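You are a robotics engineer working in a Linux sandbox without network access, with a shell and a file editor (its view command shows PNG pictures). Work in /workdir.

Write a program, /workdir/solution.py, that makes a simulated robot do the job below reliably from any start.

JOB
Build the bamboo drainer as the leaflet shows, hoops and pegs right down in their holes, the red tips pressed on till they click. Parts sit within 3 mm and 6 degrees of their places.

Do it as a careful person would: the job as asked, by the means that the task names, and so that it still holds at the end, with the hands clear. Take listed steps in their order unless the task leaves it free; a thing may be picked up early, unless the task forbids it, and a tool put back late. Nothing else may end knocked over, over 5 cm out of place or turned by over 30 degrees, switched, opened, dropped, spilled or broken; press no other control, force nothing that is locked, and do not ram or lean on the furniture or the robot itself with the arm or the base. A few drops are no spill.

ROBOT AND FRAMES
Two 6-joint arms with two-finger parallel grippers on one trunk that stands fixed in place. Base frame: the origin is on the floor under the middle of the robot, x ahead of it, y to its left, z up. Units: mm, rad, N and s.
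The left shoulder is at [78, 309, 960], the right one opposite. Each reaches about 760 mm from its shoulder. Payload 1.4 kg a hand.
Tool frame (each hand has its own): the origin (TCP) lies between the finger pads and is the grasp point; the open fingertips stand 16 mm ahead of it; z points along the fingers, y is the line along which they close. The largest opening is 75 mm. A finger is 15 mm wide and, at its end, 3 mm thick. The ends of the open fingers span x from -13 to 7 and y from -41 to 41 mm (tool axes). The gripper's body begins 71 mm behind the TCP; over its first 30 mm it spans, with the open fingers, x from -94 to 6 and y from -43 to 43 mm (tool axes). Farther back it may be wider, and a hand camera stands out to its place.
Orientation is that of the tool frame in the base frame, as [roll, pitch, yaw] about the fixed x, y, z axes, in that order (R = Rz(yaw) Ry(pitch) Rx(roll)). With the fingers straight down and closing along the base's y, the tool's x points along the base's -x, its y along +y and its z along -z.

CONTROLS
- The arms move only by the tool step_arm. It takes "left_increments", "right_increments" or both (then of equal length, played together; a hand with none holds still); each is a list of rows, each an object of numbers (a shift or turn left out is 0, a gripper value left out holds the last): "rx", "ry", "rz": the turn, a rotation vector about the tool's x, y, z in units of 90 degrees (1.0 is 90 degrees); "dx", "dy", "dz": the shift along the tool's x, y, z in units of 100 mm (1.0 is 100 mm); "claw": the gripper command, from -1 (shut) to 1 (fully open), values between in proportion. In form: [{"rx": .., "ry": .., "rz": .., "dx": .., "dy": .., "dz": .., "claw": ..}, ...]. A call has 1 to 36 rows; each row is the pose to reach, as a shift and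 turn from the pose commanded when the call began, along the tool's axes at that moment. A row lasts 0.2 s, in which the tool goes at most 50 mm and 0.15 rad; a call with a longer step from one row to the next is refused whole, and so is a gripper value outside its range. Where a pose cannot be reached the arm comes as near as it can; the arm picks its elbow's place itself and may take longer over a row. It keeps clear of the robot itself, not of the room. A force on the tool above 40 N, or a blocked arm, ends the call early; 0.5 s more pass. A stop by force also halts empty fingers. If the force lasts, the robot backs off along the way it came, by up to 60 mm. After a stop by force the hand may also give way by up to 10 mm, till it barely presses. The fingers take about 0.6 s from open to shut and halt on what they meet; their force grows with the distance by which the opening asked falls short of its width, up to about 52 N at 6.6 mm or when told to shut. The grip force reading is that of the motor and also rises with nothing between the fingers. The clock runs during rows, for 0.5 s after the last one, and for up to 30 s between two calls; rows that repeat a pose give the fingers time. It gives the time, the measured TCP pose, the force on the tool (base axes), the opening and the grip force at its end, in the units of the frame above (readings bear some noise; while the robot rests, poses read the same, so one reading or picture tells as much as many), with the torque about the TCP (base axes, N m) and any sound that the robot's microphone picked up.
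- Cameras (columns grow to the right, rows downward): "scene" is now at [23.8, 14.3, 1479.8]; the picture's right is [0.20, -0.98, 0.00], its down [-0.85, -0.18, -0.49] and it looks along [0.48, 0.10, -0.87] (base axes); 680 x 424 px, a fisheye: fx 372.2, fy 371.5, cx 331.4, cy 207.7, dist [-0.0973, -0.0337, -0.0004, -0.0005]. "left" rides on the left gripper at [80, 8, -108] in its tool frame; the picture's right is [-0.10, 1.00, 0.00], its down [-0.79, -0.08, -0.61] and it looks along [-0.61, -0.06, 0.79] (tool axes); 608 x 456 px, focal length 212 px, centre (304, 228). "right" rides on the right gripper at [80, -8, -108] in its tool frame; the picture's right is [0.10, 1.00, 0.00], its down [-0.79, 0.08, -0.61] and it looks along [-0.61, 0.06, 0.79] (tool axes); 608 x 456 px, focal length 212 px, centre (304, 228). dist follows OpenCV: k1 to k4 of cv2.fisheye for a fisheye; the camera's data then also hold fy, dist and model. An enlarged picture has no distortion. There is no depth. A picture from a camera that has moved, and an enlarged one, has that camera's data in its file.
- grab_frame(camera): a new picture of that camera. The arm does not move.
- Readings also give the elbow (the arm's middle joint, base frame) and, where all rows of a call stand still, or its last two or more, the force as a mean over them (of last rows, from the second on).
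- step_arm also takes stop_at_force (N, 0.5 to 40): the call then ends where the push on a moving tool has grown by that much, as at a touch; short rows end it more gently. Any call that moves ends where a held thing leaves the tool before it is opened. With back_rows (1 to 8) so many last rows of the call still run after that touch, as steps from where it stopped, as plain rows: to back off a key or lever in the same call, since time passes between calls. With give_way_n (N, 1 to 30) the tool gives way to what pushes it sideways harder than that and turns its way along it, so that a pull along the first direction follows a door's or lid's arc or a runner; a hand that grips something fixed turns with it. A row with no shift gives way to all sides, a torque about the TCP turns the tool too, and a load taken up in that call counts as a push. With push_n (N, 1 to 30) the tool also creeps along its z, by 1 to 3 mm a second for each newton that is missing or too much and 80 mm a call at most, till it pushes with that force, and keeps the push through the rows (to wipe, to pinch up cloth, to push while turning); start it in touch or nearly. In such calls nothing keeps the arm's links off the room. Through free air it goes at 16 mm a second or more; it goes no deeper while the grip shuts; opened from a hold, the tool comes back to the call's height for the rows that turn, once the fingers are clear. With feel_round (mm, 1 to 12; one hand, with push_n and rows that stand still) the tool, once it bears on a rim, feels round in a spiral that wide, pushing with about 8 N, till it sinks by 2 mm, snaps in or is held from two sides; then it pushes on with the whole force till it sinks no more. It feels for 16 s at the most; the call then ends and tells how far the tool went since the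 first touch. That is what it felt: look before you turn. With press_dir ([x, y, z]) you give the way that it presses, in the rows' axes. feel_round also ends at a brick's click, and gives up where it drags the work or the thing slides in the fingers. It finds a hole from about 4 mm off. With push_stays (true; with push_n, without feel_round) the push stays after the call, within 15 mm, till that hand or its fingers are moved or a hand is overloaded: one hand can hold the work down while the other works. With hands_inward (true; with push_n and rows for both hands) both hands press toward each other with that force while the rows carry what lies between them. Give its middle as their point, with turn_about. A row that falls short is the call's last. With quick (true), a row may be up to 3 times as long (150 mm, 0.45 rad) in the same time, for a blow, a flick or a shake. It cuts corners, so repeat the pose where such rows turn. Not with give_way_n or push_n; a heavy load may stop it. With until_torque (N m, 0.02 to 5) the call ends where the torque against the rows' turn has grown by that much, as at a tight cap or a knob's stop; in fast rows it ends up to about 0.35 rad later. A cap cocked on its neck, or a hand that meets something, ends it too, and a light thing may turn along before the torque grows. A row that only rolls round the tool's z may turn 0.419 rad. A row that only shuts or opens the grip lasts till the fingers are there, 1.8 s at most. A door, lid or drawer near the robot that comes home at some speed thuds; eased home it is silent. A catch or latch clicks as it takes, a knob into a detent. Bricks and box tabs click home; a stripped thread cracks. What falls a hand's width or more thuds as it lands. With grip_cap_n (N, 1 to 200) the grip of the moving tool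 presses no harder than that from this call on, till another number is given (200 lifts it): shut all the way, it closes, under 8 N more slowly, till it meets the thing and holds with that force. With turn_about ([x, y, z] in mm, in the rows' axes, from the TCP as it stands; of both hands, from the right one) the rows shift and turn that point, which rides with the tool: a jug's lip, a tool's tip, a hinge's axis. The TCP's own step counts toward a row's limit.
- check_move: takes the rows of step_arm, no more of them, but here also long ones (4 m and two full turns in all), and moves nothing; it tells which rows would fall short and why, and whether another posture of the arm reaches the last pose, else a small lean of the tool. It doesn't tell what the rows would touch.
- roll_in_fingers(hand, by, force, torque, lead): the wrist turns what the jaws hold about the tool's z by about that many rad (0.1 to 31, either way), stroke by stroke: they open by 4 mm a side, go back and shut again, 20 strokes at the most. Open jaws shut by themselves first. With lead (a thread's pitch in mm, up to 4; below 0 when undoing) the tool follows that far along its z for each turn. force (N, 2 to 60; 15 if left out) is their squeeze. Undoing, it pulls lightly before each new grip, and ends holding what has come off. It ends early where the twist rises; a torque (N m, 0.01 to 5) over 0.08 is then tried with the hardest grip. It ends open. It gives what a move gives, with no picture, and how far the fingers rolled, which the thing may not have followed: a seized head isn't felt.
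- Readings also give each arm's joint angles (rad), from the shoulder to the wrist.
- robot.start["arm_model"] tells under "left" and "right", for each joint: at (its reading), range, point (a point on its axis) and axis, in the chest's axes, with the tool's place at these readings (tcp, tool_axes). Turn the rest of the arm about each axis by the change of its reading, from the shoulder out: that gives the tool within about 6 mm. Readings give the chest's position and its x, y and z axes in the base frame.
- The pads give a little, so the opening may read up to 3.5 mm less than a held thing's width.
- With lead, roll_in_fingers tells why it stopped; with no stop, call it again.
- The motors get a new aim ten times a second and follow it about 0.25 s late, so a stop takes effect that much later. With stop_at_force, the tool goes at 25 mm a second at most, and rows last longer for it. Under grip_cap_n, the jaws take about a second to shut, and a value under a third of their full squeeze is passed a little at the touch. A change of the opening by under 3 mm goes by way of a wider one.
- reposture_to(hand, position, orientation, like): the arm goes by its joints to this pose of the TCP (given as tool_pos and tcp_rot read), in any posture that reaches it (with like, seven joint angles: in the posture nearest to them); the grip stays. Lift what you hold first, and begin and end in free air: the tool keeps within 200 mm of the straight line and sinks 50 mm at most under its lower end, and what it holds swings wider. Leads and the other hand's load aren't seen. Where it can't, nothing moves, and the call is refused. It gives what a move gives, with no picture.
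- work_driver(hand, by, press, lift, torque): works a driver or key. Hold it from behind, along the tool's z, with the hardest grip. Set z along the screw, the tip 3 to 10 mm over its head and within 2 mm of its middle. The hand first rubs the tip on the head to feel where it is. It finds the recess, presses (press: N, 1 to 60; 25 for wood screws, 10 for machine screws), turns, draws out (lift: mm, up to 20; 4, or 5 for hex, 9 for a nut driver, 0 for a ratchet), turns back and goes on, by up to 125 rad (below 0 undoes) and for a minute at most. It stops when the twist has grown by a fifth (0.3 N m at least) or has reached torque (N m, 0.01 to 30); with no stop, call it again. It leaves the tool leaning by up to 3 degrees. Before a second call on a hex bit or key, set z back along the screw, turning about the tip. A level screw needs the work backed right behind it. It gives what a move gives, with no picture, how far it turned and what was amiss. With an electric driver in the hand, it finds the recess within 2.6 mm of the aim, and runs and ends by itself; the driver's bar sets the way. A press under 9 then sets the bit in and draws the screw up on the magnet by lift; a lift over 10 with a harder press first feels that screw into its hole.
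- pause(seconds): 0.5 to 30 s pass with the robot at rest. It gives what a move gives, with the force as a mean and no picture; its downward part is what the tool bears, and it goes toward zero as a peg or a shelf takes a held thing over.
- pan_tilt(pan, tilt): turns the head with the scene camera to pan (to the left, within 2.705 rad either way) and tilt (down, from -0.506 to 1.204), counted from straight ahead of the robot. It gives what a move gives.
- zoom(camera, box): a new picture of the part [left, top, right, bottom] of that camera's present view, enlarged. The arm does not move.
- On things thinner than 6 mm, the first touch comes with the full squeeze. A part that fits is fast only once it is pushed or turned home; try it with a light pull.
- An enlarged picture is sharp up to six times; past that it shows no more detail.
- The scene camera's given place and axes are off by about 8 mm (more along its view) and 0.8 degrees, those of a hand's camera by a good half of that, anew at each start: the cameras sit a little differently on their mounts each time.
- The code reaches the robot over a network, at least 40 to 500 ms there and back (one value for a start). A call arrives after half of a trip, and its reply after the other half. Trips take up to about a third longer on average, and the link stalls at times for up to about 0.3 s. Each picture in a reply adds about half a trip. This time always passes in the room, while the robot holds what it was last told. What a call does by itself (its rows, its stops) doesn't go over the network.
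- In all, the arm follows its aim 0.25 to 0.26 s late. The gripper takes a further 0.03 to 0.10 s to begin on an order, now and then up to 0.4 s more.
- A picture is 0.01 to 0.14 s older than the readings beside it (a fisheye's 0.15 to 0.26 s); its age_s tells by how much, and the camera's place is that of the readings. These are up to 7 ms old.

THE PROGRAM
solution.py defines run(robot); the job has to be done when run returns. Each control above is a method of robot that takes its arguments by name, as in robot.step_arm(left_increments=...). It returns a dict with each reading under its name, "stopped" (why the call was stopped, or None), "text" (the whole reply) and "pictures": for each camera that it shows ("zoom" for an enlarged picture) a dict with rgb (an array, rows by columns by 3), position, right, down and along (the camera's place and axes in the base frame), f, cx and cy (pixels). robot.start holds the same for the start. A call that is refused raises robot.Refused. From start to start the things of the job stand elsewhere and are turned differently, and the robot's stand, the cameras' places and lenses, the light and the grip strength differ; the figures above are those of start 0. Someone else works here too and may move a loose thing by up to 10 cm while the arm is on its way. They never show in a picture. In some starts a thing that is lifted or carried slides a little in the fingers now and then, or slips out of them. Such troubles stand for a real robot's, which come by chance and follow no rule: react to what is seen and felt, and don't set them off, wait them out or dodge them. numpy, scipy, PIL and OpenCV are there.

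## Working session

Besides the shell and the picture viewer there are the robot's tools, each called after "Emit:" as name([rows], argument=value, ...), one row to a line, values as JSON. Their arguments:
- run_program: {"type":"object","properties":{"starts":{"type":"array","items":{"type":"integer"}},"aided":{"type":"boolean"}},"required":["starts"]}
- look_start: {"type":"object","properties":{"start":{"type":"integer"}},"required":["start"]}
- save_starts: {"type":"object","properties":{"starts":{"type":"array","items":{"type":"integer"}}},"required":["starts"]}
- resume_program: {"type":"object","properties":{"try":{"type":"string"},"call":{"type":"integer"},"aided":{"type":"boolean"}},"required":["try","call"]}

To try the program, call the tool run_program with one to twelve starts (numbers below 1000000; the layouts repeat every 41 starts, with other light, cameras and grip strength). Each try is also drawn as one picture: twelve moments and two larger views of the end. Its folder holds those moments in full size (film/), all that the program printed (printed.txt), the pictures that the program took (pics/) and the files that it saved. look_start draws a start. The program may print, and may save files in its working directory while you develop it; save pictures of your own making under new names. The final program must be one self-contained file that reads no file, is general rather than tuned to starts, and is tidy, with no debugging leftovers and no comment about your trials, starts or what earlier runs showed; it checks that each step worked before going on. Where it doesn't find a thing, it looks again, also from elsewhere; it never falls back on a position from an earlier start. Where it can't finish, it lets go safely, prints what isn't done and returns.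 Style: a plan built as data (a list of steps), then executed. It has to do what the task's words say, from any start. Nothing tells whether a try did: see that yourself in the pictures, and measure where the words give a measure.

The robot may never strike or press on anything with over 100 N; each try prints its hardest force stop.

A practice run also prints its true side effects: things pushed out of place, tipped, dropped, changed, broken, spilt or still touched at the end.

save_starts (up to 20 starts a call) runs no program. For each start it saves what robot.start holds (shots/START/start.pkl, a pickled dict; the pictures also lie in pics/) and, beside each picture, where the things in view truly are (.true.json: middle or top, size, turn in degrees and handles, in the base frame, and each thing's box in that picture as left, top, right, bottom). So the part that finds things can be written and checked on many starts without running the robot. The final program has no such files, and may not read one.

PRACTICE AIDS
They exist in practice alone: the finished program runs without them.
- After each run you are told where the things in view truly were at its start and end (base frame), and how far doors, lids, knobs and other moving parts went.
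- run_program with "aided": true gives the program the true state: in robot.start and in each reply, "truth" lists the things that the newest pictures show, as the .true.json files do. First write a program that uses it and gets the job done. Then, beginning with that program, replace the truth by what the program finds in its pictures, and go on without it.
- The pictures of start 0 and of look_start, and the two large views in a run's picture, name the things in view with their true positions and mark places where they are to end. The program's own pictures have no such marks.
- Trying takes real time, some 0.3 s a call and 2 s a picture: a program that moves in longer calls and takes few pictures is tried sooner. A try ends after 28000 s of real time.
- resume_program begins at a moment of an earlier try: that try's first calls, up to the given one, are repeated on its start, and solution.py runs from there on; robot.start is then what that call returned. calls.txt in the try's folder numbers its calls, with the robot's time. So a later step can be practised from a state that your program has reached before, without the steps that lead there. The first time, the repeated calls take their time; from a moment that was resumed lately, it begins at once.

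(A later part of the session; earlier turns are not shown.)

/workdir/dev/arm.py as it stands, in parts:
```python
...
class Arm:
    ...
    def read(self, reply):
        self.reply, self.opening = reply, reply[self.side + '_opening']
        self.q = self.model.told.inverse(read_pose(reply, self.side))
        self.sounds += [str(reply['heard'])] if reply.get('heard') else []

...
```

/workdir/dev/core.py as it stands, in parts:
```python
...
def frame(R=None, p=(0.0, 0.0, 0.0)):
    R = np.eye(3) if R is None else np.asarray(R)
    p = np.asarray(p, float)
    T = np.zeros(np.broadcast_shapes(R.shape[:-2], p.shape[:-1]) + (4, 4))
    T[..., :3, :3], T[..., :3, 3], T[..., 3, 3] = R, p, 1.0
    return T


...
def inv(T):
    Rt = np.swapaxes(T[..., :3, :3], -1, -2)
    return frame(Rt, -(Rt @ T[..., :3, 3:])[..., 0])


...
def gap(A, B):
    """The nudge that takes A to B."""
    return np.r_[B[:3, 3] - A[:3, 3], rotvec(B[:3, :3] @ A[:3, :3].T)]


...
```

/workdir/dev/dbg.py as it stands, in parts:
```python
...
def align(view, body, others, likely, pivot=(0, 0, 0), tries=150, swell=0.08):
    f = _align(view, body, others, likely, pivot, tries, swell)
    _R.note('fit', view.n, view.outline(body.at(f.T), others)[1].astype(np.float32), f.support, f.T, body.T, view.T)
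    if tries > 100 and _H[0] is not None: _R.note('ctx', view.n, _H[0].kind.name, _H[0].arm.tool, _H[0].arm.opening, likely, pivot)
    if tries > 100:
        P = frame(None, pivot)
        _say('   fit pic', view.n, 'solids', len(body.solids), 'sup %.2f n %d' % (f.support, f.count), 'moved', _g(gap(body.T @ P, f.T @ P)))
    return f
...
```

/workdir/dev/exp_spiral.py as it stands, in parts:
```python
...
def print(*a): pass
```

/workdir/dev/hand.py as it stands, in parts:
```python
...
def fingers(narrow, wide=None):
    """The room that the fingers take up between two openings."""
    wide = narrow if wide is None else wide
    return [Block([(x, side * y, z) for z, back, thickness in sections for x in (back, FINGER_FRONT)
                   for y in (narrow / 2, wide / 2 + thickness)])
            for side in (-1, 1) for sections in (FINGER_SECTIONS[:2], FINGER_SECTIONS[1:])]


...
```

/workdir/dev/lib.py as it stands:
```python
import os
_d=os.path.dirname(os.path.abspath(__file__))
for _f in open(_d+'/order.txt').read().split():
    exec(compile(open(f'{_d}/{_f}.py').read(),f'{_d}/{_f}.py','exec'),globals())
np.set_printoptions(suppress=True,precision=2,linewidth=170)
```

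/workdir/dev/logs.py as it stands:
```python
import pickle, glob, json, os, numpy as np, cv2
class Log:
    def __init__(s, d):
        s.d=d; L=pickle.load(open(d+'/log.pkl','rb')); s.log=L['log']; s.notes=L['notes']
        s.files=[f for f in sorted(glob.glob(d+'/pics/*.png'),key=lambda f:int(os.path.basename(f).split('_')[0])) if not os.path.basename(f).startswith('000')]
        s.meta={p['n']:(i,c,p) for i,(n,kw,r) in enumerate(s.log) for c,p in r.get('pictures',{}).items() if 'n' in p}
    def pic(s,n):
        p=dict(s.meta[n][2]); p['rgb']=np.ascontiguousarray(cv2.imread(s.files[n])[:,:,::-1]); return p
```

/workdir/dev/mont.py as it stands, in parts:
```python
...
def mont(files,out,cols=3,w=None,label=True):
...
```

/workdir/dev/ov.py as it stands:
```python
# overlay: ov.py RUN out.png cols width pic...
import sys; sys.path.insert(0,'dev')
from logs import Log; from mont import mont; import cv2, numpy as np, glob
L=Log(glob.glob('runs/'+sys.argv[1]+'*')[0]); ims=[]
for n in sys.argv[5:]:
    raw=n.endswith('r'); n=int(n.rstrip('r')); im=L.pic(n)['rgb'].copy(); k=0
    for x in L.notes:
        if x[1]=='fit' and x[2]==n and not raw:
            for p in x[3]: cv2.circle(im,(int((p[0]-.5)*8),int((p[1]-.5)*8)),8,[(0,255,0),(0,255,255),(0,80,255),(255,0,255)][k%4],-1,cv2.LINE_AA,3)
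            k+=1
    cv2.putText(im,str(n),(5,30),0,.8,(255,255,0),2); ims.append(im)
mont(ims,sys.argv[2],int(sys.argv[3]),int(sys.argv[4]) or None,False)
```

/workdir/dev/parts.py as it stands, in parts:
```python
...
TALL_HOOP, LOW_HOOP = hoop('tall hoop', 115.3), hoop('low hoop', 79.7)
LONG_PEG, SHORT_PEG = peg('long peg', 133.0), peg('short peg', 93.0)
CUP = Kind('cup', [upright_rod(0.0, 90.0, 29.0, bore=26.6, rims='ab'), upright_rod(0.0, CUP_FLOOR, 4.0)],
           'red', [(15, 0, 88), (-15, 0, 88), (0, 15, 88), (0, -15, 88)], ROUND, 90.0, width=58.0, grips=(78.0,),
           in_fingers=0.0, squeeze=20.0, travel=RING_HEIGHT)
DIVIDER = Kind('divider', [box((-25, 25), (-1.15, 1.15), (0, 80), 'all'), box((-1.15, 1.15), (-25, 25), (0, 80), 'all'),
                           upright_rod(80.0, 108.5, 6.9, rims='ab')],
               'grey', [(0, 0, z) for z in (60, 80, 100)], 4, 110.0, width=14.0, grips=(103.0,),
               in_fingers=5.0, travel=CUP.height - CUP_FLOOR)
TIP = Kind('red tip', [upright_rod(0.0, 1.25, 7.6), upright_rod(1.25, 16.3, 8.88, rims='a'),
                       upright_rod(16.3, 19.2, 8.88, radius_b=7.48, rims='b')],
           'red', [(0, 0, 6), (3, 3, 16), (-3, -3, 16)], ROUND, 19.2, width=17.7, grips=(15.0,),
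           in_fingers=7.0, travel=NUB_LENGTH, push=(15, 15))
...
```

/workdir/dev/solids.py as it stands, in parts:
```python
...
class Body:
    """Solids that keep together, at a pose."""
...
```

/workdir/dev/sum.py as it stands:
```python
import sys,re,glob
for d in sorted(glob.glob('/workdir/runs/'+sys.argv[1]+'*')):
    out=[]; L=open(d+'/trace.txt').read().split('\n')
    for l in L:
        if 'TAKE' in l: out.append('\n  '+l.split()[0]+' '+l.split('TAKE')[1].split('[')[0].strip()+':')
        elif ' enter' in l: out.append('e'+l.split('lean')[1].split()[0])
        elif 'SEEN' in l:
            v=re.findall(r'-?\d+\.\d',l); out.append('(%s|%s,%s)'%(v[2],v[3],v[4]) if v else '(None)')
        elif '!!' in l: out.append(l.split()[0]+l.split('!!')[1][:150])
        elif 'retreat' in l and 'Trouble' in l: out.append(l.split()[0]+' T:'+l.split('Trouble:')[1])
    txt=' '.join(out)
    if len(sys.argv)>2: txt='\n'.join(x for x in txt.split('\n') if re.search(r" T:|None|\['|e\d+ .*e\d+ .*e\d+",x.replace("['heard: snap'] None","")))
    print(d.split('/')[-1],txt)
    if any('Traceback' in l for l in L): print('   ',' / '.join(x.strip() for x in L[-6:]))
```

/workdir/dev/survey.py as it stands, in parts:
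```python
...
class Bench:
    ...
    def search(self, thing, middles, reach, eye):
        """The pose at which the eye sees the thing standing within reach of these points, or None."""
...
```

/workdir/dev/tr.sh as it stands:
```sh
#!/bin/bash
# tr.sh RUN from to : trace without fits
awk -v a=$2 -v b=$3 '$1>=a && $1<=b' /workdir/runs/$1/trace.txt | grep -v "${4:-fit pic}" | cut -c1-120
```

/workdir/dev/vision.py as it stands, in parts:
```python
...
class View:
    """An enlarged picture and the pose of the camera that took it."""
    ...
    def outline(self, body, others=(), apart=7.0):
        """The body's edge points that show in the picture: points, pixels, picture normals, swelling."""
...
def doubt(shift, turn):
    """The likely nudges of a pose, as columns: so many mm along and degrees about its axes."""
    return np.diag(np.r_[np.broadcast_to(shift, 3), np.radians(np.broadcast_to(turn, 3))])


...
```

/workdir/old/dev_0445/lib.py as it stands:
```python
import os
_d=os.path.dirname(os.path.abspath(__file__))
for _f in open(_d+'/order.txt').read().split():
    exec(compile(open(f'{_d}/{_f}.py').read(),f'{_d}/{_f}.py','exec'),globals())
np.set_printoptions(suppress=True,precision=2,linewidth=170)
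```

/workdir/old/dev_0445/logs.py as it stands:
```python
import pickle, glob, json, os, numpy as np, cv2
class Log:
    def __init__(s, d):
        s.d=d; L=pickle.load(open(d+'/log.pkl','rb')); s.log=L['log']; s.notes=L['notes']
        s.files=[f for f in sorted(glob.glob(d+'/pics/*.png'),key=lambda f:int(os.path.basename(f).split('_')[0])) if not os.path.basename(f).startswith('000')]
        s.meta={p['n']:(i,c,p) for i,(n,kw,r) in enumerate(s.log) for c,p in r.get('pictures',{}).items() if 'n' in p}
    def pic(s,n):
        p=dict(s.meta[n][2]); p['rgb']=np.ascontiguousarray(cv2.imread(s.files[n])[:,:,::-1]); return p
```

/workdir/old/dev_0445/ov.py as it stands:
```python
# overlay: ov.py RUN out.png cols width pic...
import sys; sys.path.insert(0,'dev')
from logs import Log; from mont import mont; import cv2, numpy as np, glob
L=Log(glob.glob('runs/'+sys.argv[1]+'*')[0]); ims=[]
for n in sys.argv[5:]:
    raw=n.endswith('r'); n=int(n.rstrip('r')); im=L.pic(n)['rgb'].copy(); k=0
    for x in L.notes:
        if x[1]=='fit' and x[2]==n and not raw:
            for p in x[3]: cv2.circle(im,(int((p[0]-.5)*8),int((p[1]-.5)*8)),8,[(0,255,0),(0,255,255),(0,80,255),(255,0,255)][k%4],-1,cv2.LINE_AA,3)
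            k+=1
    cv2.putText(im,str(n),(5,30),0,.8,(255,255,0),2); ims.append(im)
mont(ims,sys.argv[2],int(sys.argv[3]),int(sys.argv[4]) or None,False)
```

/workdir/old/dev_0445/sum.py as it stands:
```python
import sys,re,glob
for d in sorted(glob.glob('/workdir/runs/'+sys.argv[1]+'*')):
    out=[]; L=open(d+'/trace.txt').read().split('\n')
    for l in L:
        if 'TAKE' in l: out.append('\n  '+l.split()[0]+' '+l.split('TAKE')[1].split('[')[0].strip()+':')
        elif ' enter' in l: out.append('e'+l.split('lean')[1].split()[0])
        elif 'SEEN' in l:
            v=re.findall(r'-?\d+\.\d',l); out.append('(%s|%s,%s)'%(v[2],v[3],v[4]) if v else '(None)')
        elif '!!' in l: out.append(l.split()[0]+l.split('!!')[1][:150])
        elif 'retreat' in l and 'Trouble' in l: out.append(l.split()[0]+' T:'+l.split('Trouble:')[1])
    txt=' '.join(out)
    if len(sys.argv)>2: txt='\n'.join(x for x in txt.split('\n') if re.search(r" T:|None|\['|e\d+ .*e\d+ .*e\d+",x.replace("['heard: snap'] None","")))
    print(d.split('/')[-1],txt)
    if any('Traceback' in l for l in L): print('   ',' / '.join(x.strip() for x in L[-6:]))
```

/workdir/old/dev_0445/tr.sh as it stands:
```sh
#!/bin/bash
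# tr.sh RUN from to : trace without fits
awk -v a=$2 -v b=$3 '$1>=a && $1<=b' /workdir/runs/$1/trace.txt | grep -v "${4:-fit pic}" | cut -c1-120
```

```bash
cd /workdir; sed -n 36,60p runs/025_start10/trace.txt | cut -c1-150; echo ...; sed -n 686,760p runs/025_start10/trace.txt | grep -v "fit pic" | cut -c1-140; python3 - <<'E'
import sys; sys.path.insert(0,'dev')
from logs import Log
L=Log('runs/025_start10')
t=[r['truth'] for _,_,r in L.log if 'truth' in r]
print(len(t), len(L.log)); print(t[-1][:2])
E
```

```text
124   settle False [2.4 -1.7 4.2][-0.4 -1.0 0.0]
126   bear 0 [1.2 -1.9 22.4][-0.3 -0.7 -0.1] F [-1 -1 26]
127   bear 2 [1.4 -2.0 21.8][-0.3 -0.9 -0.1] F [-0 -1 28]
128   bear 0.0 [3.0 -2.5 24.9][-0.3 -0.8 -0.1] F [-2 -2 20]
129   go [2.9 -2.5 26.1][-0.3 -0.8 -0.1] F [-5 1 13]
134   settle False [2.4 -1.3 1.2][0.2 -0.5 -0.0]
135    fit pic 50 solids 13 sup 0.31 n 143 moved [0.1 0.0 0.1][0.0 0.0 -0.1]
135    fit pic 50 solids 13 sup 0.80 n 157 moved [0.2 -0.2 -3.1][2.3 -1.4 -0.1]
136    fit pic 51 solids 13 sup 0.34 n 137 moved [0.1 0.0 -0.0][0.1 0.2 -0.1]
136    fit pic 51 solids 13 sup 0.82 n 155 moved [0.1 -0.4 -4.4][2.7 0.7 -0.4]
136    fit pic 50 solids 13 sup 0.23 n 96 moved [0.6 -0.8 0.2][0.0 0.0 -0.0]
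136  retreat Trouble: the hand does not see the base where it was
137   go [2.6 16.0 105.2][5.2 0.4 -0.1] F [-2 0 -3]
141 FIT (-106.15, 0.0, -18.0)
143    fit pic 55 solids 13 sup 0.26 n 119 moved [0.1 0.1 0.0][-0.0 0.1 0.0]
143    fit pic 55 solids 13 sup 0.46 n 105 moved [0.0 0.1 -0.3][-4.4 3.5 -0.3]
144    fit pic 56 solids 13 sup 0.27 n 155 moved [0.4 0.1 -0.3][-0.1 0.1 0.1]
144    fit pic 56 solids 13 sup 0.48 n 136 moved [1.7 0.1 -0.7][-4.5 4.1 -0.2]
144  retreat Trouble: the hand does not see the tall hoop between its fingers
145  PUT BACK
147   go [-28.2 221.8 32.0][0.7 -0.1 9.7] F [-3 -0 -0]
152   settle False [3.9 2.6 3.0][0.7 -1.1 0.0]
153   wriggle [-20.4 236.0 13.7][2.3 -2.4 10.5] F [1 3 12]
154   opening 23.6 grip 0.0
165 TAKE tall hoop [481 301 741] lean 10
...
1050 TAKE short peg [524 -264 743] lean 10
1056   settle True [-0.3 1.5 -0.8][0.4 0.3 0.1]
1061   settle True [-0.2 0.1 -0.2][0.4 0.5 -0.0]
1062   opening 12.6 grip 51.9
1065 FIT (4.65, -47.85, -16.0)
1068   look  
1070   look  
1072   look  
1075   settle True [0.6 -0.6 0.7][-0.1 0.0 -0.1]
1076   look [2.4 0.2 23.0][-0.1 -0.1 -0.2] 
1079   settle True [-0.3 -0.2 0.0][0.0 0.1 -0.2]
1080   wriggle [-1.9 1.7 13.4][0.2 0.0 0.2] F [-2 -2 2]
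1081   bear 0 [-1.2 1.4 14.0][0.3 -0.0 0.2] F [3 2 3]
1082   bear 2 [-1.8 1.6 13.2][0.4 -0.0 0.2] F [2 2 6]
1083   bear 0.0 [-1.0 1.6 13.9][0.2 0.0 0.2] F [-3 -3 1]
1084   go [-0.7 0.6 23.0][-0.1 0.1 0.1] F [-1 0 -1]
1084   settle True [-0.7 0.6 -0.0][-0.1 0.1 0.1]
1088   settle False [0.4 -1.1 -0.7][-0.1 -0.6 0.1]
1091   bear 0 [4.7 1.3 13.6][0.4 -0.6 -0.1] F [2 2 3]
1092   bear 2 [3.7 1.9 13.4][0.6 -0.6 -0.1] F [2 3 4]
1093   bear 0.0 [2.9 -0.3 17.3][-0.0 -0.3 -0.2] F [-4 -4 -1]
1094   go [1.6 -0.6 20.8][-0.2 -0.1 -0.1] F [1 0 -2]
1099   settle False [-1.5 -1.0 -0.4][0.1 0.6 0.1]
1100   look [0.8 -1.4 22.0][-0.0 0.5 0.1] 
1104   settle False [-0.1 0.3 -1.2][0.2 -0.3 0.3]
1108   bear 0 [2.1 1.1 12.9][0.0 -0.7 -0.2] F [0 1 4]
1109   bear 2 [2.1 1.1 13.0][0.1 -0.8 -0.1] F [4 7 6]
1110   bear 0.0 [0.9 -0.3 14.3][-0.3 -0.5 -0.1] F [-3 -4 -1]
1111   go [0.7 -1.7 23.2][-0.5 -0.4 -0.1] F [-0 2 -2]
1116   settle False [0.3 0.6 -0.8][0.1 -0.5 0.2]
1118   settle True [-0.2 0.2 0.0][0.1 -0.5 0.5]
1124   bear 0 [2.2 1.6 12.9][0.2 -0.2 -0.1] F [-1 -1 3]
1125   bear 2 [0.6 2.8 12.3][0.4 -0.2 -0.0] F [1 2 6]
1126   bear 0.0 [1.3 1.2 13.5][0.1 -0.1 -0.1] F [-3 -3 -0]
1127   go [1.2 1.3 24.3][-0.1 0.0 -0.0] F [-0 -1 -2]
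1129   settle True [-0.2 -0.1 0.3][0.1 0.2 -0.2]
1130   look [2.1 0.1 23.0][0.0 0.3 -0.2] 
1134   settle False [-0.3 0.2 0.1][-0.1 0.0 0.1]
1138   bear 0 [2.8 0.6 12.4][0.0 -0.9 -0.4] F [-1 -0 4]
1139   bear 2 [2.3 0.6 12.1][0.1 -0.8 -0.3] F [1 3 7]
1140   bear 0.0 [2.3 1.2 14.1][0.1 -0.9 -0.3] F [-4 -4 -2]
1141   go [0.9 -0.8 20.2][-0.4 -0.5 -0.4] F [0 0 -2]
1146   settle False [-0.2 0.7 2.0][0.2 -0.3 0.1]
1147   look [1.4 1.3 25.0][0.1 -0.4 0.1] 
1151   settle False [0.1 0.1 1.5][0.1 -0.5 0.7]
1152   wriggle [1.3 1.0 12.7][0.2 -0.4 0.0] F [-1 -3 2]
1153   bear 0 [1.1 1.2 12.5][0.2 -0.4 0.0] F [-2 -2 4]
1154   bear 2 [1.1 1.3 12.2][0.4 -0.3 -0.1] F [2 2 6]
1155   bear 0.0 [1.7 0.8 13.1][0.1 -0.4 -0.2] F [-3 -4 -0]
0 1523Traceback (most recent call last):
  File "<stdin>", line 5, in <module>
IndexError: list index out of range
```

```bash
cd /workdir; sed -n 11,36p runs/025_start10/trace.txt | cut -c1-150; python3 dev/ov.py 025_start10 /tmp/a.png 3 500 45r 47r 48r 49r 50r 55r; ls runs/025_start10; cat runs/025_start10/printed.txt
```

```text
 94 FIT (-106.15, 0.0, -18.0)
 96    fit pic 46 solids 13 sup 0.85 n 103 moved [-0.5 0.0 -0.1][-0.0 -0.3 0.0]
 96    fit pic 46 solids 13 sup 0.87 n 104 moved [-1.2 0.1 -0.0][-0.1 -0.7 0.1]
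 96    fit pic 46 solids 14 sup 0.91 n 308 moved [1.9 -0.2 -0.3][0.2 0.2 -0.1]
 96   look  
 98    fit pic 47 solids 13 sup 0.80 n 113 moved [-0.3 0.0 -0.1][0.0 -0.1 0.0]
 98    fit pic 47 solids 13 sup 0.81 n 113 moved [-1.0 -0.0 -2.9][0.0 -0.9 -0.0]
 98    fit pic 47 solids 14 sup 0.91 n 223 moved [-1.2 0.6 2.3][-0.0 0.2 -0.1]
 98   look  
100    fit pic 48 solids 13 sup 0.78 n 113 moved [-0.2 0.0 0.0][-0.0 -0.2 0.0]
100    fit pic 48 solids 13 sup 0.83 n 117 moved [-1.4 0.0 -1.0][0.2 1.3 -0.2]
100    fit pic 48 solids 14 sup 0.90 n 222 moved [-1.0 -0.2 -0.9][-0.0 0.1 0.0]
100   look  
105   settle False [-0.1 -0.8 2.5][-0.0 -0.8 -0.1]
106    fit pic 49 solids 13 sup 0.78 n 144 moved [-0.3 0.0 0.1][0.1 -0.3 0.0]
106    fit pic 49 solids 13 sup 0.79 n 142 moved [-1.2 -0.0 -0.7][0.1 -1.0 -0.0]
106    fit pic 49 solids 13 sup 0.94 n 96 moved [-0.1 -0.2 -1.5][0.0 -0.1 -0.0]
106   look [0.0 -0.1 29.4][0.0 -1.0 0.0] 
110   settle False [-0.2 -0.4 6.0][0.2 -0.4 -0.0]
111   wriggle [1.9 -0.1 26.1][-0.2 -0.9 0.2] F [0 -1 20]
112   bear 0 [2.5 -1.0 25.9][-0.5 -1.1 0.1] F [1 -2 21]
113   bear 2 [2.1 -1.8 25.0][-0.6 -1.1 0.1] F [-4 -0 21]
114   bear 0.0 [1.5 -2.0 26.9][-0.6 -0.7 0.1] F [-6 2 10]
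115   go [1.3 -2.0 28.0][-0.4 -0.6 0.0] F [-8 2 6]
120   settle False [1.8 -1.9 1.4][-0.4 -0.7 0.0]
124   settle False [2.4 -1.7 4.2][-0.4 -1.0 0.0]
calls.txt
exp.txt
film
film.png
log.pkl
pics
printed.txt
solution.py
trace.txt
```

View /tmp/a.png

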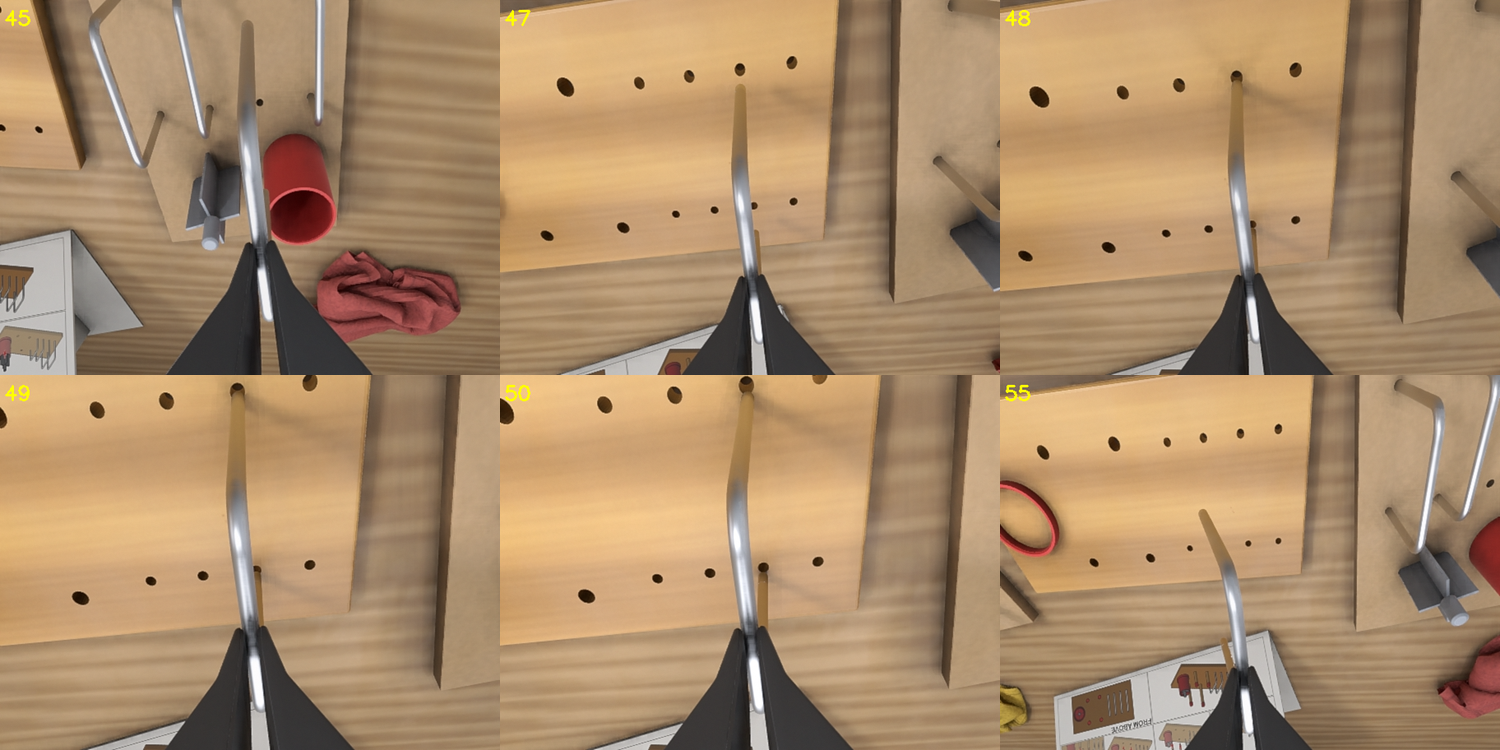

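```bash
cd /workdir; sed -n 3,11p runs/025_start10/trace.txt | cut -c1-150; sed -n 60,82p runs/025_start10/trace.txt | cut -c1-150; python3 - <<'E'
import sys; sys.path.insert(0,'dev')
from logs import Log
L=Log('runs/025_start10')
for i in list(range(84,101))+list(range(165,184)):
    n,kw,r=L.log[i]; print(i,n,r.get('time'),r.get('left_opening'),r.get('left_grasp_force'),r.get('left_force'),[p.get('n') for p in r.get('pictures',{}).values()])
E
```

```text
 84 TAKE tall hoop [467 388 742] lean 10
 86    fit pic 43 solids 53 sup 0.84 n 472 moved [0.7 2.0 0.9][0.4 -0.1 -0.1]
 88    fit pic 44 solids 53 sup 0.84 n 490 moved [-0.8 0.8 0.0][0.1 -0.0 0.0]
 89   settle True [1.3 -1.0 -0.5][0.0 -0.1 -0.2]
 90   settle True [-0.2 0.0 0.9][-0.1 0.1 -0.0]
 91   opening 4.9 grip 52.2
 94    fit pic 45 solids 13 sup 0.75 n 137 moved [-2.3 0.3 -3.1][0.1 -0.9 0.0]
 94    fit pic 45 solids 13 sup 0.79 n 137 moved [-3.4 0.1 -3.1][0.2 -1.5 -0.0]
 94 FIT (-106.15, 0.0, -18.0)
165 TAKE tall hoop [481 301 741] lean 10
167    fit pic 65 solids 40 sup 0.76 n 351 moved [0.4 2.0 0.9][0.3 0.0 -0.0]
169    fit pic 66 solids 40 sup 0.78 n 347 moved [-0.7 0.5 -0.1][0.0 0.0 0.0]
171   settle True [0.0 -0.6 -1.1][-0.1 0.4 0.2]
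173   settle True [-0.9 0.1 -0.4][0.2 0.1 0.0]
174   opening 4.9 grip 52.0
177    fit pic 67 solids 13 sup 0.89 n 133 moved [-0.2 0.2 -0.2][-0.1 -0.4 0.1]
177    fit pic 67 solids 13 sup 0.90 n 133 moved [-0.4 0.2 -0.2][-0.1 -0.4 0.2]
177 FIT (-106.15, 0.0, -18.0)
179    fit pic 68 solids 13 sup 0.88 n 101 moved [0.2 -0.0 -0.5][0.0 0.1 0.0]
179    fit pic 68 solids 13 sup 0.89 n 101 moved [0.7 -0.1 -1.3][0.0 0.1 0.1]
179    fit pic 68 solids 14 sup 0.91 n 298 moved [1.9 0.1 0.1][0.2 0.1 -0.2]
179   look  
181    fit pic 69 solids 13 sup 0.91 n 115 moved [-0.0 -0.1 0.3][-0.0 -0.0 -0.1]
181    fit pic 69 solids 13 sup 0.91 n 115 moved [-0.3 -0.1 0.8][-0.0 0.0 -0.2]
181    fit pic 69 solids 14 sup 0.91 n 219 moved [-1.6 0.7 1.7][-0.0 0.2 -0.0]
181   look  
183    fit pic 70 solids 13 sup 0.91 n 108 moved [0.0 -0.0 0.1][-0.0 0.0 -0.0]
183    fit pic 70 solids 13 sup 0.92 n 108 moved [-0.0 -0.1 0.2][0.0 0.0 -0.1]
183    fit pic 70 solids 14 sup 0.91 n 228 moved [-0.7 -0.0 -1.1][-0.0 0.1 0.0]
183   look  
186   settle True [0.2 -0.3 0.4][0.2 -0.0 -0.1]
187    fit pic 71 solids 13 sup 0.91 n 140 moved [0.0 -0.0 0.0][0.0 0.1 -0.0]
84 step_arm 171.5 24.2 0.1 [-2.6, 0.5, 0.3] []
85 zoom None None None None [43]
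86 step_arm 173.5 24.2 0.1 [0.7, 0.4, 1.1] []
87 zoom None None None None [44]
88 step_arm 175.1 24.2 0.1 [-0.1, -0.1, 0.7] []
89 step_arm 177.0 24.2 0.2 [0.4, 0.2, 1.6] []
90 step_arm 178.7 4.9 52.2 [1.2, 1.1, 3.1] []
91 step_arm 181.4 4.9 52.2 [-0.4, -0.5, -1.8] []
92 step_arm 184.6 4.6 52.4 [-3.8, -1.4, -3.2] []
93 zoom None None None None [45]
94 step_arm 187.9 4.6 51.8 [-5.7, 2.6, -3.7] []
95 zoom None None None None [46]
96 step_arm 190.8 4.6 51.8 [5.6, -1.2, 1.0] []
97 zoom None None None None [47]
98 step_arm 192.8 4.6 52.3 [3.7, -1.3, -0.2] []
99 zoom None None None None [48]
100 step_arm 194.5 4.6 51.9 [4.8, -0.3, 2.3] []
165 step_arm 297.1 23.6 0.0 [-2.6, 0.4, 0.1] []
166 zoom None None None None [65]
167 step_arm 299.0 23.6 0.1 [0.2, 1.1, 1.6] []
168 zoom None None None None [66]
169 step_arm 300.8 23.6 0.0 [0.2, 0.3, 1.4] []
170 step_arm 301.9 23.6 0.2 [-1.2, -0.7, 0.1] []
171 step_arm 303.8 23.6 0.0 [2.9, -0.4, 1.3] []
172 step_arm 304.9 23.6 0.1 [-0.3, 0.2, 0.8] []
173 step_arm 306.6 4.9 52.0 [1.9, 0.2, 2.9] []
174 step_arm 309.6 4.9 52.2 [0.3, 0.7, -2.6] []
175 step_arm 312.7 4.9 52.4 [-5.3, -0.2, -3.0] []
176 zoom None None None None [67]
177 step_arm 315.4 4.9 51.8 [-7.3, 2.3, -5.2] []
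178 zoom None None None None [68]
179 step_arm 318.4 4.9 52.1 [4.1, -1.2, 0.5] []
180 zoom None None None None [69]
181 step_arm 320.5 4.9 51.5 [0.6, -0.1, 1.1] []
182 zoom None None None None [70]
183 step_arm 322.4 4.9 51.6 [0.5, -0.2, 0.4] []
```

```bash
cd /workdir; cat > dev/slide1.py <<'E'
import sys; sys.path.insert(0,'dev')
from lib import *; from logs import Log; from mont import mont
L=Log('runs/'+sys.argv[1]); ims=[]
KINDS={k.name:k for k in (TALL_HOOP,LOW_HOOP,LONG_PEG,SHORT_PEG,CUP,DIVIDER,TIP)}
for n in map(int,sys.argv[2:]):
    fit=[x for x in L.notes if x[1]=='fit' and x[2]==n][0]; ctx=[x for x in L.notes if x[1]=='ctx' and x[2]==n][0]
    _,_,_,name,tool,opening,likely,pivot=ctx; T0,VT=fit[6],fit[7]; kind=KINDS[name]
    view=View(L.pic(n),VT); hand=Body(fingers(opening-np.clip(opening-8,-.8,4),opening+1),tool)
    axes=np.kron(np.eye(2),(inv(tool)@T0)[:3,:3].T); best=None
    for d in (0,4,8,12,16,20):
        T=T0@frame(None,[0,0,-d])
        f=align(view,Body(kind.solids,T),[hand],axes@doubt((3,.5,3),(1.5,5,2)),pivot,swell=.3)
        g=gap(inv(tool)@T0@frame(None,pivot),inv(tool)@f.T@frame(None,pivot))
        print(n,d,'%.3f'%f.support,f.count,g[:3],np.degrees(g[3:]))
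        if best is None or f.support>best.support: best=f
    im=view.rgb.copy()
    for T,c in ((T0,(0,255,255)),(best.T,(0,255,0))):
        for p in view.outline(Body(kind.solids,T),[hand])[1]: cv2.circle(im,(int((p[0]-.5)*8),int((p[1]-.5)*8)),8,c,-1,cv2.LINE_AA,3)
    ims+= [view.rgb,im]
mont(ims,'/tmp/a.png',2,None,False)
E
python3 dev/slide1.py 025_start10 45 67
```

```text
45 0 0.777 137 [3.36 0.58 2.9 ] [ 0.   -1.25  0.02]
45 4 0.773 137 [3.38 0.58 3.  ] [ 0.01 -1.28  0.02]
45 8 0.899 134 [ 3.63  0.45 14.46] [-0.04 -1.66 -0.17]
45 12 0.905 134 [ 3.53  0.42 14.82] [-0.04 -1.65 -0.16]
45 16 0.902 134 [ 3.45  0.39 15.25] [-0.04 -1.66 -0.15]
45 20 0.906 133 [ 4.22  0.29 17.19] [-0.03 -2.26 -0.05]
67 0 0.892 133 [0.28 0.18 0.18] [ 0.17 -0.37 -0.16]
67 4 0.892 133 [0.16 0.16 0.36] [ 0.17 -0.34 -0.16]
67 8 0.881 134 [2.13 0.16 3.07] [ 0.25 -1.6  -0.08]
67 12 0.845 128 [ 0.79 -0.04  6.55] [ 0.25 -1.82 -0.14]
67 16 0.821 130 [-1.31 -0.47 14.43] [ 0.07 -0.02 -0.07]
67 20 0.818 131 [-0.87 -0.54 16.19] [ 0.1  -0.38  0.  ]
```

```bash
cd /workdir; ls runs | sed 's/_start/ /' | awk '{a[$1]=a[$1]" "$2} END{for(k in a) print k,a[k]}' | sort | tail -12; grep -H '!!' runs/0*/trace.txt | grep -v "heard: snap" | cut -c1-220 | sed 's/runs.//; s/.trace.txt//' | tail -40
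```

```text
014  1 11 17 18 19 3 5 8
015  5
016  5
017  5 8
018  5 8
019  5 8
020  0 1 2 5
021  0 1 2 5
022  3 4 5 6 7 9
023  1 10 11 12 13 14 15 16 17 18 19 2
024  10
025  1 10 12 15
019_start5:680   !! ['stops so far: 2'] None
019_start5:681   !! ['stops so far: 2'] None
019_start5:682   !! ['stops so far: 2'] None
019_start5:683   !! ['stops so far: 2'] None
019_start5:684   !! ['stops so far: 2'] None
019_start5:685   !! ['stops so far: 2'] None
019_start5:686   !! ['stops so far: 2'] None
019_start5:688   !! ['stops so far: 2'] None
019_start5:689   !! ['stops so far: 2'] None
019_start5:690   !! ['stops so far: 2'] None
019_start5:691   !! ['stops so far: 2'] None
019_start5:692   !! ['stops so far: 2'] None
019_start5:693   !! ['stops so far: 2'] None
019_start5:694   !! ['stops so far: 2'] None
019_start5:695   !! ['stops so far: 2'] None
019_start5:696   !! ['stops so far: 2'] None
019_start5:697   !! ['stops so far: 2'] None
019_start5:698   !! ['stops so far: 2'] None
019_start5:699   !! ['stops so far: 3', 'stopped in row 3 (right hand): the arm was blocked; the commanded pose is now the measured one'] stopped in row 3 (right hand): the arm was blocked; the commanded p
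019_start5:700   !! ['stops so far: 3'] None
019_start5:701   !! ['stops so far: 3'] None
021_start1:609   !! ['stopped in row 3 (right hand): the arm was blocked; the commanded pose is now the measured one'] stopped in row 3 (right hand): the arm was blocked; the commanded pose is now the meas
021_start1:631   !! ['stopped in row 3 (right hand): the arm was blocked; the commanded pose is now the measured one'] stopped in row 3 (right hand): the arm was blocked; the commanded pose is now the meas
021_start1:649   !! ['stopped in row 4 (right hand): the arm was blocked; the commanded pose is now the measured one'] stopped in row 4 (right hand): the arm was blocked; the commanded pose is now the meas
021_start1:666   !! ['stopped in row 3 (right hand): the arm was blocked; the commanded pose is now the measured one'] stopped in row 3 (right hand): the arm was blocked; the commanded pose is now the meas
021_start1:754   !! ['stopped in row 1 (right hand): the arm was blocked; the commanded pose is now the measured one'] stopped in row 1 (right hand): the arm was blocked; the commanded pose is now the meas
021_start1:773   !! ['stopped in row 3 (right hand): the arm was blocked; the commanded pose is now the measured one'] stopped in row 3 (right hand): the arm was blocked; the commanded pose is now the meas
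021_start1:789   !! ['stopped in row 4 (right hand): the arm was blocked; the commanded pose is now the measured one'] stopped in row 4 (right hand): the arm was blocked; the commanded pose is now the meas
021_start1:838   !! ['stopped in row 3 (right hand): the arm was blocked; the commanded pose is now the measured one'] stopped in row 3 (right hand): the arm was blocked; the commanded pose is now the meas
021_start1:911   !! ['stopped in row 3 (right hand): the arm was blocked; the commanded pose is now the measured one'] stopped in row 3 (right hand): the arm was blocked; the commanded pose is now the meas
021_start1:934   !! ['stopped in row 3 (right hand): the arm was blocked; the commanded pose is now the measured one'] stopped in row 3 (right hand): the arm was blocked; the commanded pose is now the meas
021_start1:957   !! ['stopped in row 3 (right hand): the arm was blocked; the commanded pose is now the measured one'] stopped in row 3 (right hand): the arm was blocked; the commanded pose is now the meas
021_start1:976   !! ['stopped in row 3 (right hand): the arm was blocked; the commanded pose is now the measured one'] stopped in row 3 (right hand): the arm was blocked; the commanded pose is now the meas
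021_start1:999   !! ['stopped in row 1 (right hand): the arm was blocked; the commanded pose is now the measured one'] stopped in row 1 (right hand): the arm was blocked; the commanded pose is now the meas
021_start2:145   !! ['stopped in row 1 (left hand): the arm was blocked; the commanded pose is now the measured one'] stopped in row 1 (left hand): the arm was blocked; the commanded pose is now the measur
021_start5:678   !! ['stopped in row 1 (right hand): the arm was blocked; the commanded pose is now the measured one'] stopped in row 1 (right hand): the arm was blocked; the commanded pose is now the meas
021_start5:842   !! ['stopped in row 1 (right hand): the arm was blocked; the commanded pose is now the measured one'] stopped in row 1 (right hand): the arm was blocked; the commanded pose is now the meas
022_start6:258   !! ['stopped in row 10 (left hand): the held thing left the tool; the commanded pose is now the measured one'] stopped in row 10 (left hand): the held thing left the tool; the commanded po
023_start18:314   !! ['stopped in row 4 (left hand): the arm was blocked; the commanded pose is now the measured one'] stopped in row 4 (left hand): the arm was blocked; the commanded pose is now the measu
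023_start2:593   !! ['heard: thud'] None
```

```bash
cd /workdir; cat > dev/slide2.py <<'E'
import sys,glob,re
for d in sorted(glob.glob('runs/02[0-9]_*')):
    try: L=open(d+'/trace.txt').read().split('\n')
    except: continue
    out=[]
    for i,l in enumerate(L):
        if 'TAKE' in l: k=l.split('TAKE')[1].split('[')[0].strip()
        if ' FIT ' in l and 'fit pic' in L[i-1]:
            m=re.search(r'sup (\S+) n (\d+) moved \[(.*?)\]',L[i-1]); v=[float(x) for x in m[3].split()]
            if float(m[1])<0.8 or max(map(abs,v))>2.5: out.append('%s %s %s %s'%(l.split()[0],k,m[1],m[3]))
    print(d[5:],'|'.join(out))
E
python3 dev/slide2.py; python3 dev/sum.py 022_start6; bash dev/tr.sh 022_start6 250 275 XXX
```

```text
020_start0 
020_start1 
020_start2 
020_start5 79 tall hoop 0.95 1.1 -0.0 2.9|182 low hoop 0.93 -0.3 -0.3 4.1
021_start0 614 short peg 0.76 -0.4 0.1 0.3|682 red tip 0.93 9.9 -1.0 -4.0
021_start1 212 low hoop 0.91 0.4 -1.3 -7.4|258 cup 0.91 2.6 0.2 -0.6|536 short peg 0.85 3.9 0.4 -1.3|575 red tip 0.88 4.4 -10.5 -2.5
021_start2 451 long peg 0.83 3.9 -0.8 -2.8|492 short peg 0.85 -0.0 0.6 -3.5|611 red tip 0.93 0.1 -0.0 -4.3|656 red tip 0.92 2.7 -0.8 -5.1|699 red tip 0.94 5.4 -1.6 -6.1
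021_start5 381 long peg 0.88 5.7 -0.0 -1.0|593 red tip 0.83 3.7 -8.5 -3.1
022_start3 237 low hoop 0.88 -2.1 -1.5 6.8|293 cup 0.86 3.1 0.8 0.3|507 short peg 0.79 -0.0 -0.0 -0.1|567 short peg 0.85 0.2 3.0 -1.7
022_start4 424 long peg 0.81 6.9 0.7 -1.4|503 short peg 0.76 4.7 -2.1 0.1|578 short peg 0.77 0.4 0.1 -0.2
022_start5 
022_start6 461 short peg 0.76 0.2 0.1 -1.3
022_start7 244 cup 0.86 2.8 -0.9 -0.2|425 short peg 0.71 -0.1 -1.9 1.7|478 short peg 0.88 -0.2 1.1 -2.6
022_start9 281 cup 0.90 4.0 1.0 -0.2|447 short peg 0.79 -0.1 -2.3 0.2|498 short peg 0.78 -0.0 -1.5 -0.6
023_start1 621 short peg 0.85 3.7 0.3 -1.2
023_start10 513 long peg 0.85 5.1 2.1 -0.3|570 short peg 0.70 0.1 -2.0 0.1|935 short peg 0.79 0.8 -2.9 -2.5
023_start11 236 low hoop 0.91 0.4 -1.3 -8.5|395 long peg 0.88 3.3 1.4 -0.2|443 long peg 0.91 4.2 1.9 -0.9|618 short peg 0.81 -0.2 1.1 -3.4|661 short peg 0.59 -0.2 0.1 0.7
023_start12 299 low hoop 0.83 0.2 -3.8 -6.4|547 short peg 0.76 1.5 -1.2 0.6
023_start13 
023_start14 309 cup 0.86 2.7 -0.4 -0.3|412 long peg 0.80 4.2 0.6 -0.1|508 short peg 0.79 2.9 1.0 0.6|606 short peg 0.77 5.3 -2.2 -0.2
023_start15 509 long peg 0.89 0.9 -2.7 -0.5|589 short peg 0.83 -0.2 -1.1 -2.6
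023_start16 254 cup 0.87 3.2 0.2 -1.3|478 short peg 0.78 0.8 0.5 -0.7
023_start17 602 long peg 0.77 0.6 3.2 0.7|653 long peg 0.72 2.4 2.6 -0.1|694 short peg 0.67 0.4 4.3 1.0
023_start18 184 low hoop 0.79 -1.2 1.0 0.9|341 low hoop 0.78 0.1 0.3 0.9|453 divider 0.77 1.0 -1.4 0.8|538 divider 0.76 0.5 -0.4 0.6|685 short peg 0.85 -0.2 0.6 -2.6|738 short peg 0.86 0.9 3.0 -3.2
023_start19 539 divider 0.78 -0.5 -0.3 0.3|693 short peg 0.85 4.2 3.6 -0.8
023_start2 425 long peg 0.81 4.1 -0.9 -3.0|464 short peg 0.85 0.2 1.0 -3.1
025_start1 1000 short peg 0.83 4.7 3.2 0.2
025_start10 94 tall hoop 0.79 -3.4 0.1 -3.1|1065 short peg 0.75 0.2 -1.5 -1.9
025_start12 
025_start15 1029 short peg 0.83 5.4 -1.1 -2.2
022_start6 
  71 tall hoop: e15 e15 (-0.6|-0.1,0.3) (0.0|-1.8,1.5) 
  123 tall hoop: e17 (-0.6|-0.3,0.7) (-2.0|-1.2,1.1) 
  166 low hoop: e20 (0.3|0.1,0.3) (0.6|0.1,0.1) 
  207 low hoop: e16 (-0.1|-0.2,1.0) (-0.1|0.3,0.5) 
  249 cup: 258 ['stopped in row 10 (left hand): the held thing left the tool; the commanded pose is now the measured one'] stopped in row 10 (left hand): the held t 
  267 cup: e25 (0.3|0.2,0.1) (0.1|0.2,0.2) 
  317 divider: e30 (0.0|-0.1,-0.4) (0.2|0.2,0.3) 
  366 long peg: e30 (-1.4|0.3,-0.2) (-1.3|0.3,0.2) 
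  406 long peg: e25 (-1.1|0.3,-0.4) (-0.9|0.1,0.5) 
  449 short peg: e10 (-2.0|0.4,-0.3) (0.2|0.2,0.8) 
  493 short peg: e1 e0 e1 (-1.4|0.9,0.9) (-1.5|0.7,0.6) 
  560 red tip: e30 597 ['heard: snap'] None (-1.3|1.1,-0.0) 
  608 red tip: e26 639 ['heard: snap'] None (0.1|0.4,0.2) 
  647 red tip: e20 676 ['heard: snap'] None (0.9|0.8,-0.1) 
  685 red tip: e5 718 ['heard: snap'] None (-0.3|0.3,0.2)
251    fit pic 86 solids 2 sup 0.94 n 220 moved [3.3 -0.8 0.9][0.2 -0.5 -0.0]
253    fit pic 87 solids 2 sup 0.96 n 200 moved [-1.3 -0.1 -0.1][-0.0 0.3 -0.0]
253   settle True [2.0 -0.6 0.7][0.0 -0.8 -0.1]
255   settle True [0.8 0.2 -0.1][0.1 -0.1 0.1]
256   opening 57.3 grip 16.2
258   !! ['stopped in row 10 (left hand): the held thing left the tool; the commanded pose is now the measured one'] sto
258  retreat 10 (left hand): the held thing left the tool; the commanded pose is now the measured one
259   opening 74.6 grip 0.1
267 TAKE cup [554 464 763] lean 25
269    fit pic 94 solids 2 sup 0.94 n 223 moved [3.4 -0.6 0.6][0.2 -0.5 -0.0]
271    fit pic 95 solids 2 sup 0.91 n 227 moved [-0.7 -0.0 0.0][-0.0 0.0 -0.0]
274   settle True [1.1 -0.3 -0.9][0.0 -0.3 0.3]
```

```bash
cd /workdir; bash dev/tr.sh 025_start10 1062 1102 XXX | grep "fit pic" | head -20;  bash dev/tr.sh 025_start12 1000 1100 XXX | grep -A14 "TAKE short" | head -40; bash dev/tr.sh 025_start1 980 1030 XXX | grep -A28 "TAKE short" | grep "fit pic"
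```

```text
1065    fit pic 131 solids 5 sup 0.75 n 74 moved [0.1 -0.7 -0.2][-1.0 0.1 -0.1]
1065    fit pic 131 solids 5 sup 0.75 n 72 moved [0.2 -1.5 -1.9][-0.6 0.1 -0.1]
1068    fit pic 132 solids 5 sup 0.82 n 44 moved [0.2 0.0 0.0][-0.1 -0.1 -0.1]
1068    fit pic 132 solids 5 sup 0.81 n 46 moved [0.3 0.0 0.1][-0.2 -0.3 -0.0]
1068    fit pic 132 solids 45 sup 0.92 n 499 moved [0.8 0.6 0.8][-0.2 0.3 0.1]
1070    fit pic 133 solids 5 sup 0.86 n 46 moved [-0.0 -0.0 -0.4][-0.1 -0.1 -0.0]
1070    fit pic 133 solids 5 sup 0.90 n 45 moved [-0.8 0.2 -2.0][-0.2 -0.5 0.0]
1070    fit pic 133 solids 45 sup 0.92 n 279 moved [1.2 -0.7 -0.1][-0.0 -0.0 -0.3]
1072    fit pic 134 solids 5 sup 0.87 n 46 moved [-0.1 0.0 -0.2][-0.0 -0.1 -0.0]
1072    fit pic 134 solids 5 sup 0.89 n 45 moved [-0.8 0.2 -1.7][-0.1 -0.4 -0.0]
1072    fit pic 134 solids 45 sup 0.92 n 237 moved [0.1 -0.3 -0.5][0.0 -0.1 -0.1]
1076    fit pic 135 solids 5 sup 0.85 n 63 moved [-0.2 0.1 -0.4][-0.0 -0.1 0.0]
1076    fit pic 135 solids 5 sup 0.85 n 59 moved [-1.1 0.3 -2.0][-0.1 -0.4 -0.0]
1076    fit pic 135 solids 10 sup 0.97 n 48 moved [0.1 -0.3 0.5][-0.0 0.0 0.0]
1100    fit pic 136 solids 5 sup 0.85 n 60 moved [-0.0 0.0 -0.1][-0.1 -0.0 0.0]
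1100    fit pic 136 solids 5 sup 0.86 n 60 moved [-0.3 0.1 -0.5][-0.1 -0.1 0.0]
1100    fit pic 136 solids 10 sup 0.96 n 50 moved [0.1 0.7 0.5][0.1 0.0 0.0]
1063 TAKE short peg [515 -430 726] lean 35
1065    fit pic 123 solids 16 sup 0.83 n 322 moved [-0.0 0.3 1.1][-0.3 0.1 0.3]
1067    fit pic 124 solids 16 sup 0.84 n 292 moved [-0.5 -0.5 -0.4][-0.1 0.0 -0.1]
1069    fit pic 125 solids 16 sup 0.82 n 263 moved [-1.1 -0.7 -0.1][0.1 -0.0 -0.1]
1069   settle True [-0.2 1.6 -0.4][-0.1 -0.2 0.2]
1072   settle True [0.7 -0.4 0.3][0.0 -0.5 -0.3]
1073   opening 12.8 grip 52.8
1076    fit pic 126 solids 5 sup 0.79 n 82 moved [1.6 0.4 0.0][-0.2 1.0 -0.0]
1076    fit pic 126 solids 5 sup 0.80 n 81 moved [2.4 0.8 -0.0][-0.5 1.7 -0.0]
1076 FIT (71.65, -47.85, -16.0)
1078    fit pic 127 solids 5 sup 0.78 n 58 moved [0.1 -0.1 -0.0][0.1 0.0 0.0]
1078    fit pic 127 solids 5 sup 0.80 n 57 moved [-0.1 -0.6 -0.1][0.7 -0.1 -0.0]
1078    fit pic 127 solids 32 sup 0.83 n 155 moved [0.7 3.6 -0.5][0.4 0.1 0.3]
1078   look  
1080    fit pic 128 solids 5 sup 0.82 n 58 moved [-0.0 0.0 -0.0][-0.1 0.0 -0.0]
989    fit pic 114 solids 16 sup 0.85 n 300 moved [0.1 2.8 -0.7][-0.4 0.2 0.7]
991    fit pic 115 solids 16 sup 0.82 n 329 moved [-0.4 -0.3 0.1][-0.0 0.0 -0.0]
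993    fit pic 116 solids 16 sup 0.85 n 278 moved [-0.6 -0.1 -0.0][-0.0 -0.0 -0.1]
1000    fit pic 117 solids 5 sup 0.81 n 80 moved [1.8 1.2 0.4][-0.5 0.7 -0.0]
1000    fit pic 117 solids 5 sup 0.83 n 76 moved [4.7 3.2 0.2][-2.6 4.0 0.0]
1002    fit pic 118 solids 5 sup 0.90 n 54 moved [0.2 0.2 -0.0][-0.2 0.3 0.0]
1002    fit pic 118 solids 5 sup 0.91 n 54 moved [1.0 1.1 -0.0][-1.2 1.3 -0.0]
1002    fit pic 118 solids 32 sup 0.87 n 238 moved [-0.5 1.7 0.2][-0.0 -0.2 0.1]
1004    fit pic 119 solids 5 sup 0.91 n 54 moved [-0.1 -0.1 -0.0][-0.1 0.1 0.0]
1004    fit pic 119 solids 5 sup 0.90 n 55 moved [-0.3 -0.3 -0.0][-0.1 0.1 -0.0]
1004    fit pic 119 solids 32 sup 0.87 n 365 moved [-0.9 0.0 0.3][-0.0 -0.1 -0.2]
1006    fit pic 120 solids 5 sup 0.92 n 54 moved [0.2 0.2 0.0][-0.1 0.2 0.0]
1006    fit pic 120 solids 5 sup 0.93 n 54 moved [1.2 1.2 -0.0][-1.0 1.1 0.0]
1006    fit pic 120 solids 32 sup 0.86 n 416 moved [-0.2 -0.1 0.1][-0.1 0.0 0.2]
1009    fit pic 121 solids 5 sup 0.88 n 71 moved [0.1 0.1 0.0][-0.1 0.1 -0.0]
1009    fit pic 121 solids 5 sup 0.88 n 68 moved [1.8 1.9 0.0][-2.3 2.3 0.0]
1009    fit pic 121 solids 10 sup 0.84 n 318 moved [-0.0 -0.1 0.2][0.1 0.0 -0.0]
```

```bash
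cd /workdir; python3 dev/slide1.py 025_start10 131 135 | head -3; cp /tmp/a.png /tmp/a1.png;  python3 dev/slide1.py 025_start1 117 | head -1; python3 -c "
import cv2,numpy as np
a=cv2.imread('/tmp/a1.png');b=cv2.imread('/tmp/a.png');cv2.imwrite('/tmp/a.png',np.vstack([a,b]))"
```

```text
131 0 0.751 72 [-0.52  0.06 -0.16] [ 0.08 -1.08  0.03]
131 4 0.756 67 [-3.26  0.3   3.22] [0.22 0.17 0.07]
131 8 0.775 63 [-5.73  0.52  6.33] [0.3  0.78 0.09]
117 0 0.813 79 [-2.27  0.15  1.17] [ 0.04  1.23 -0.06]
```

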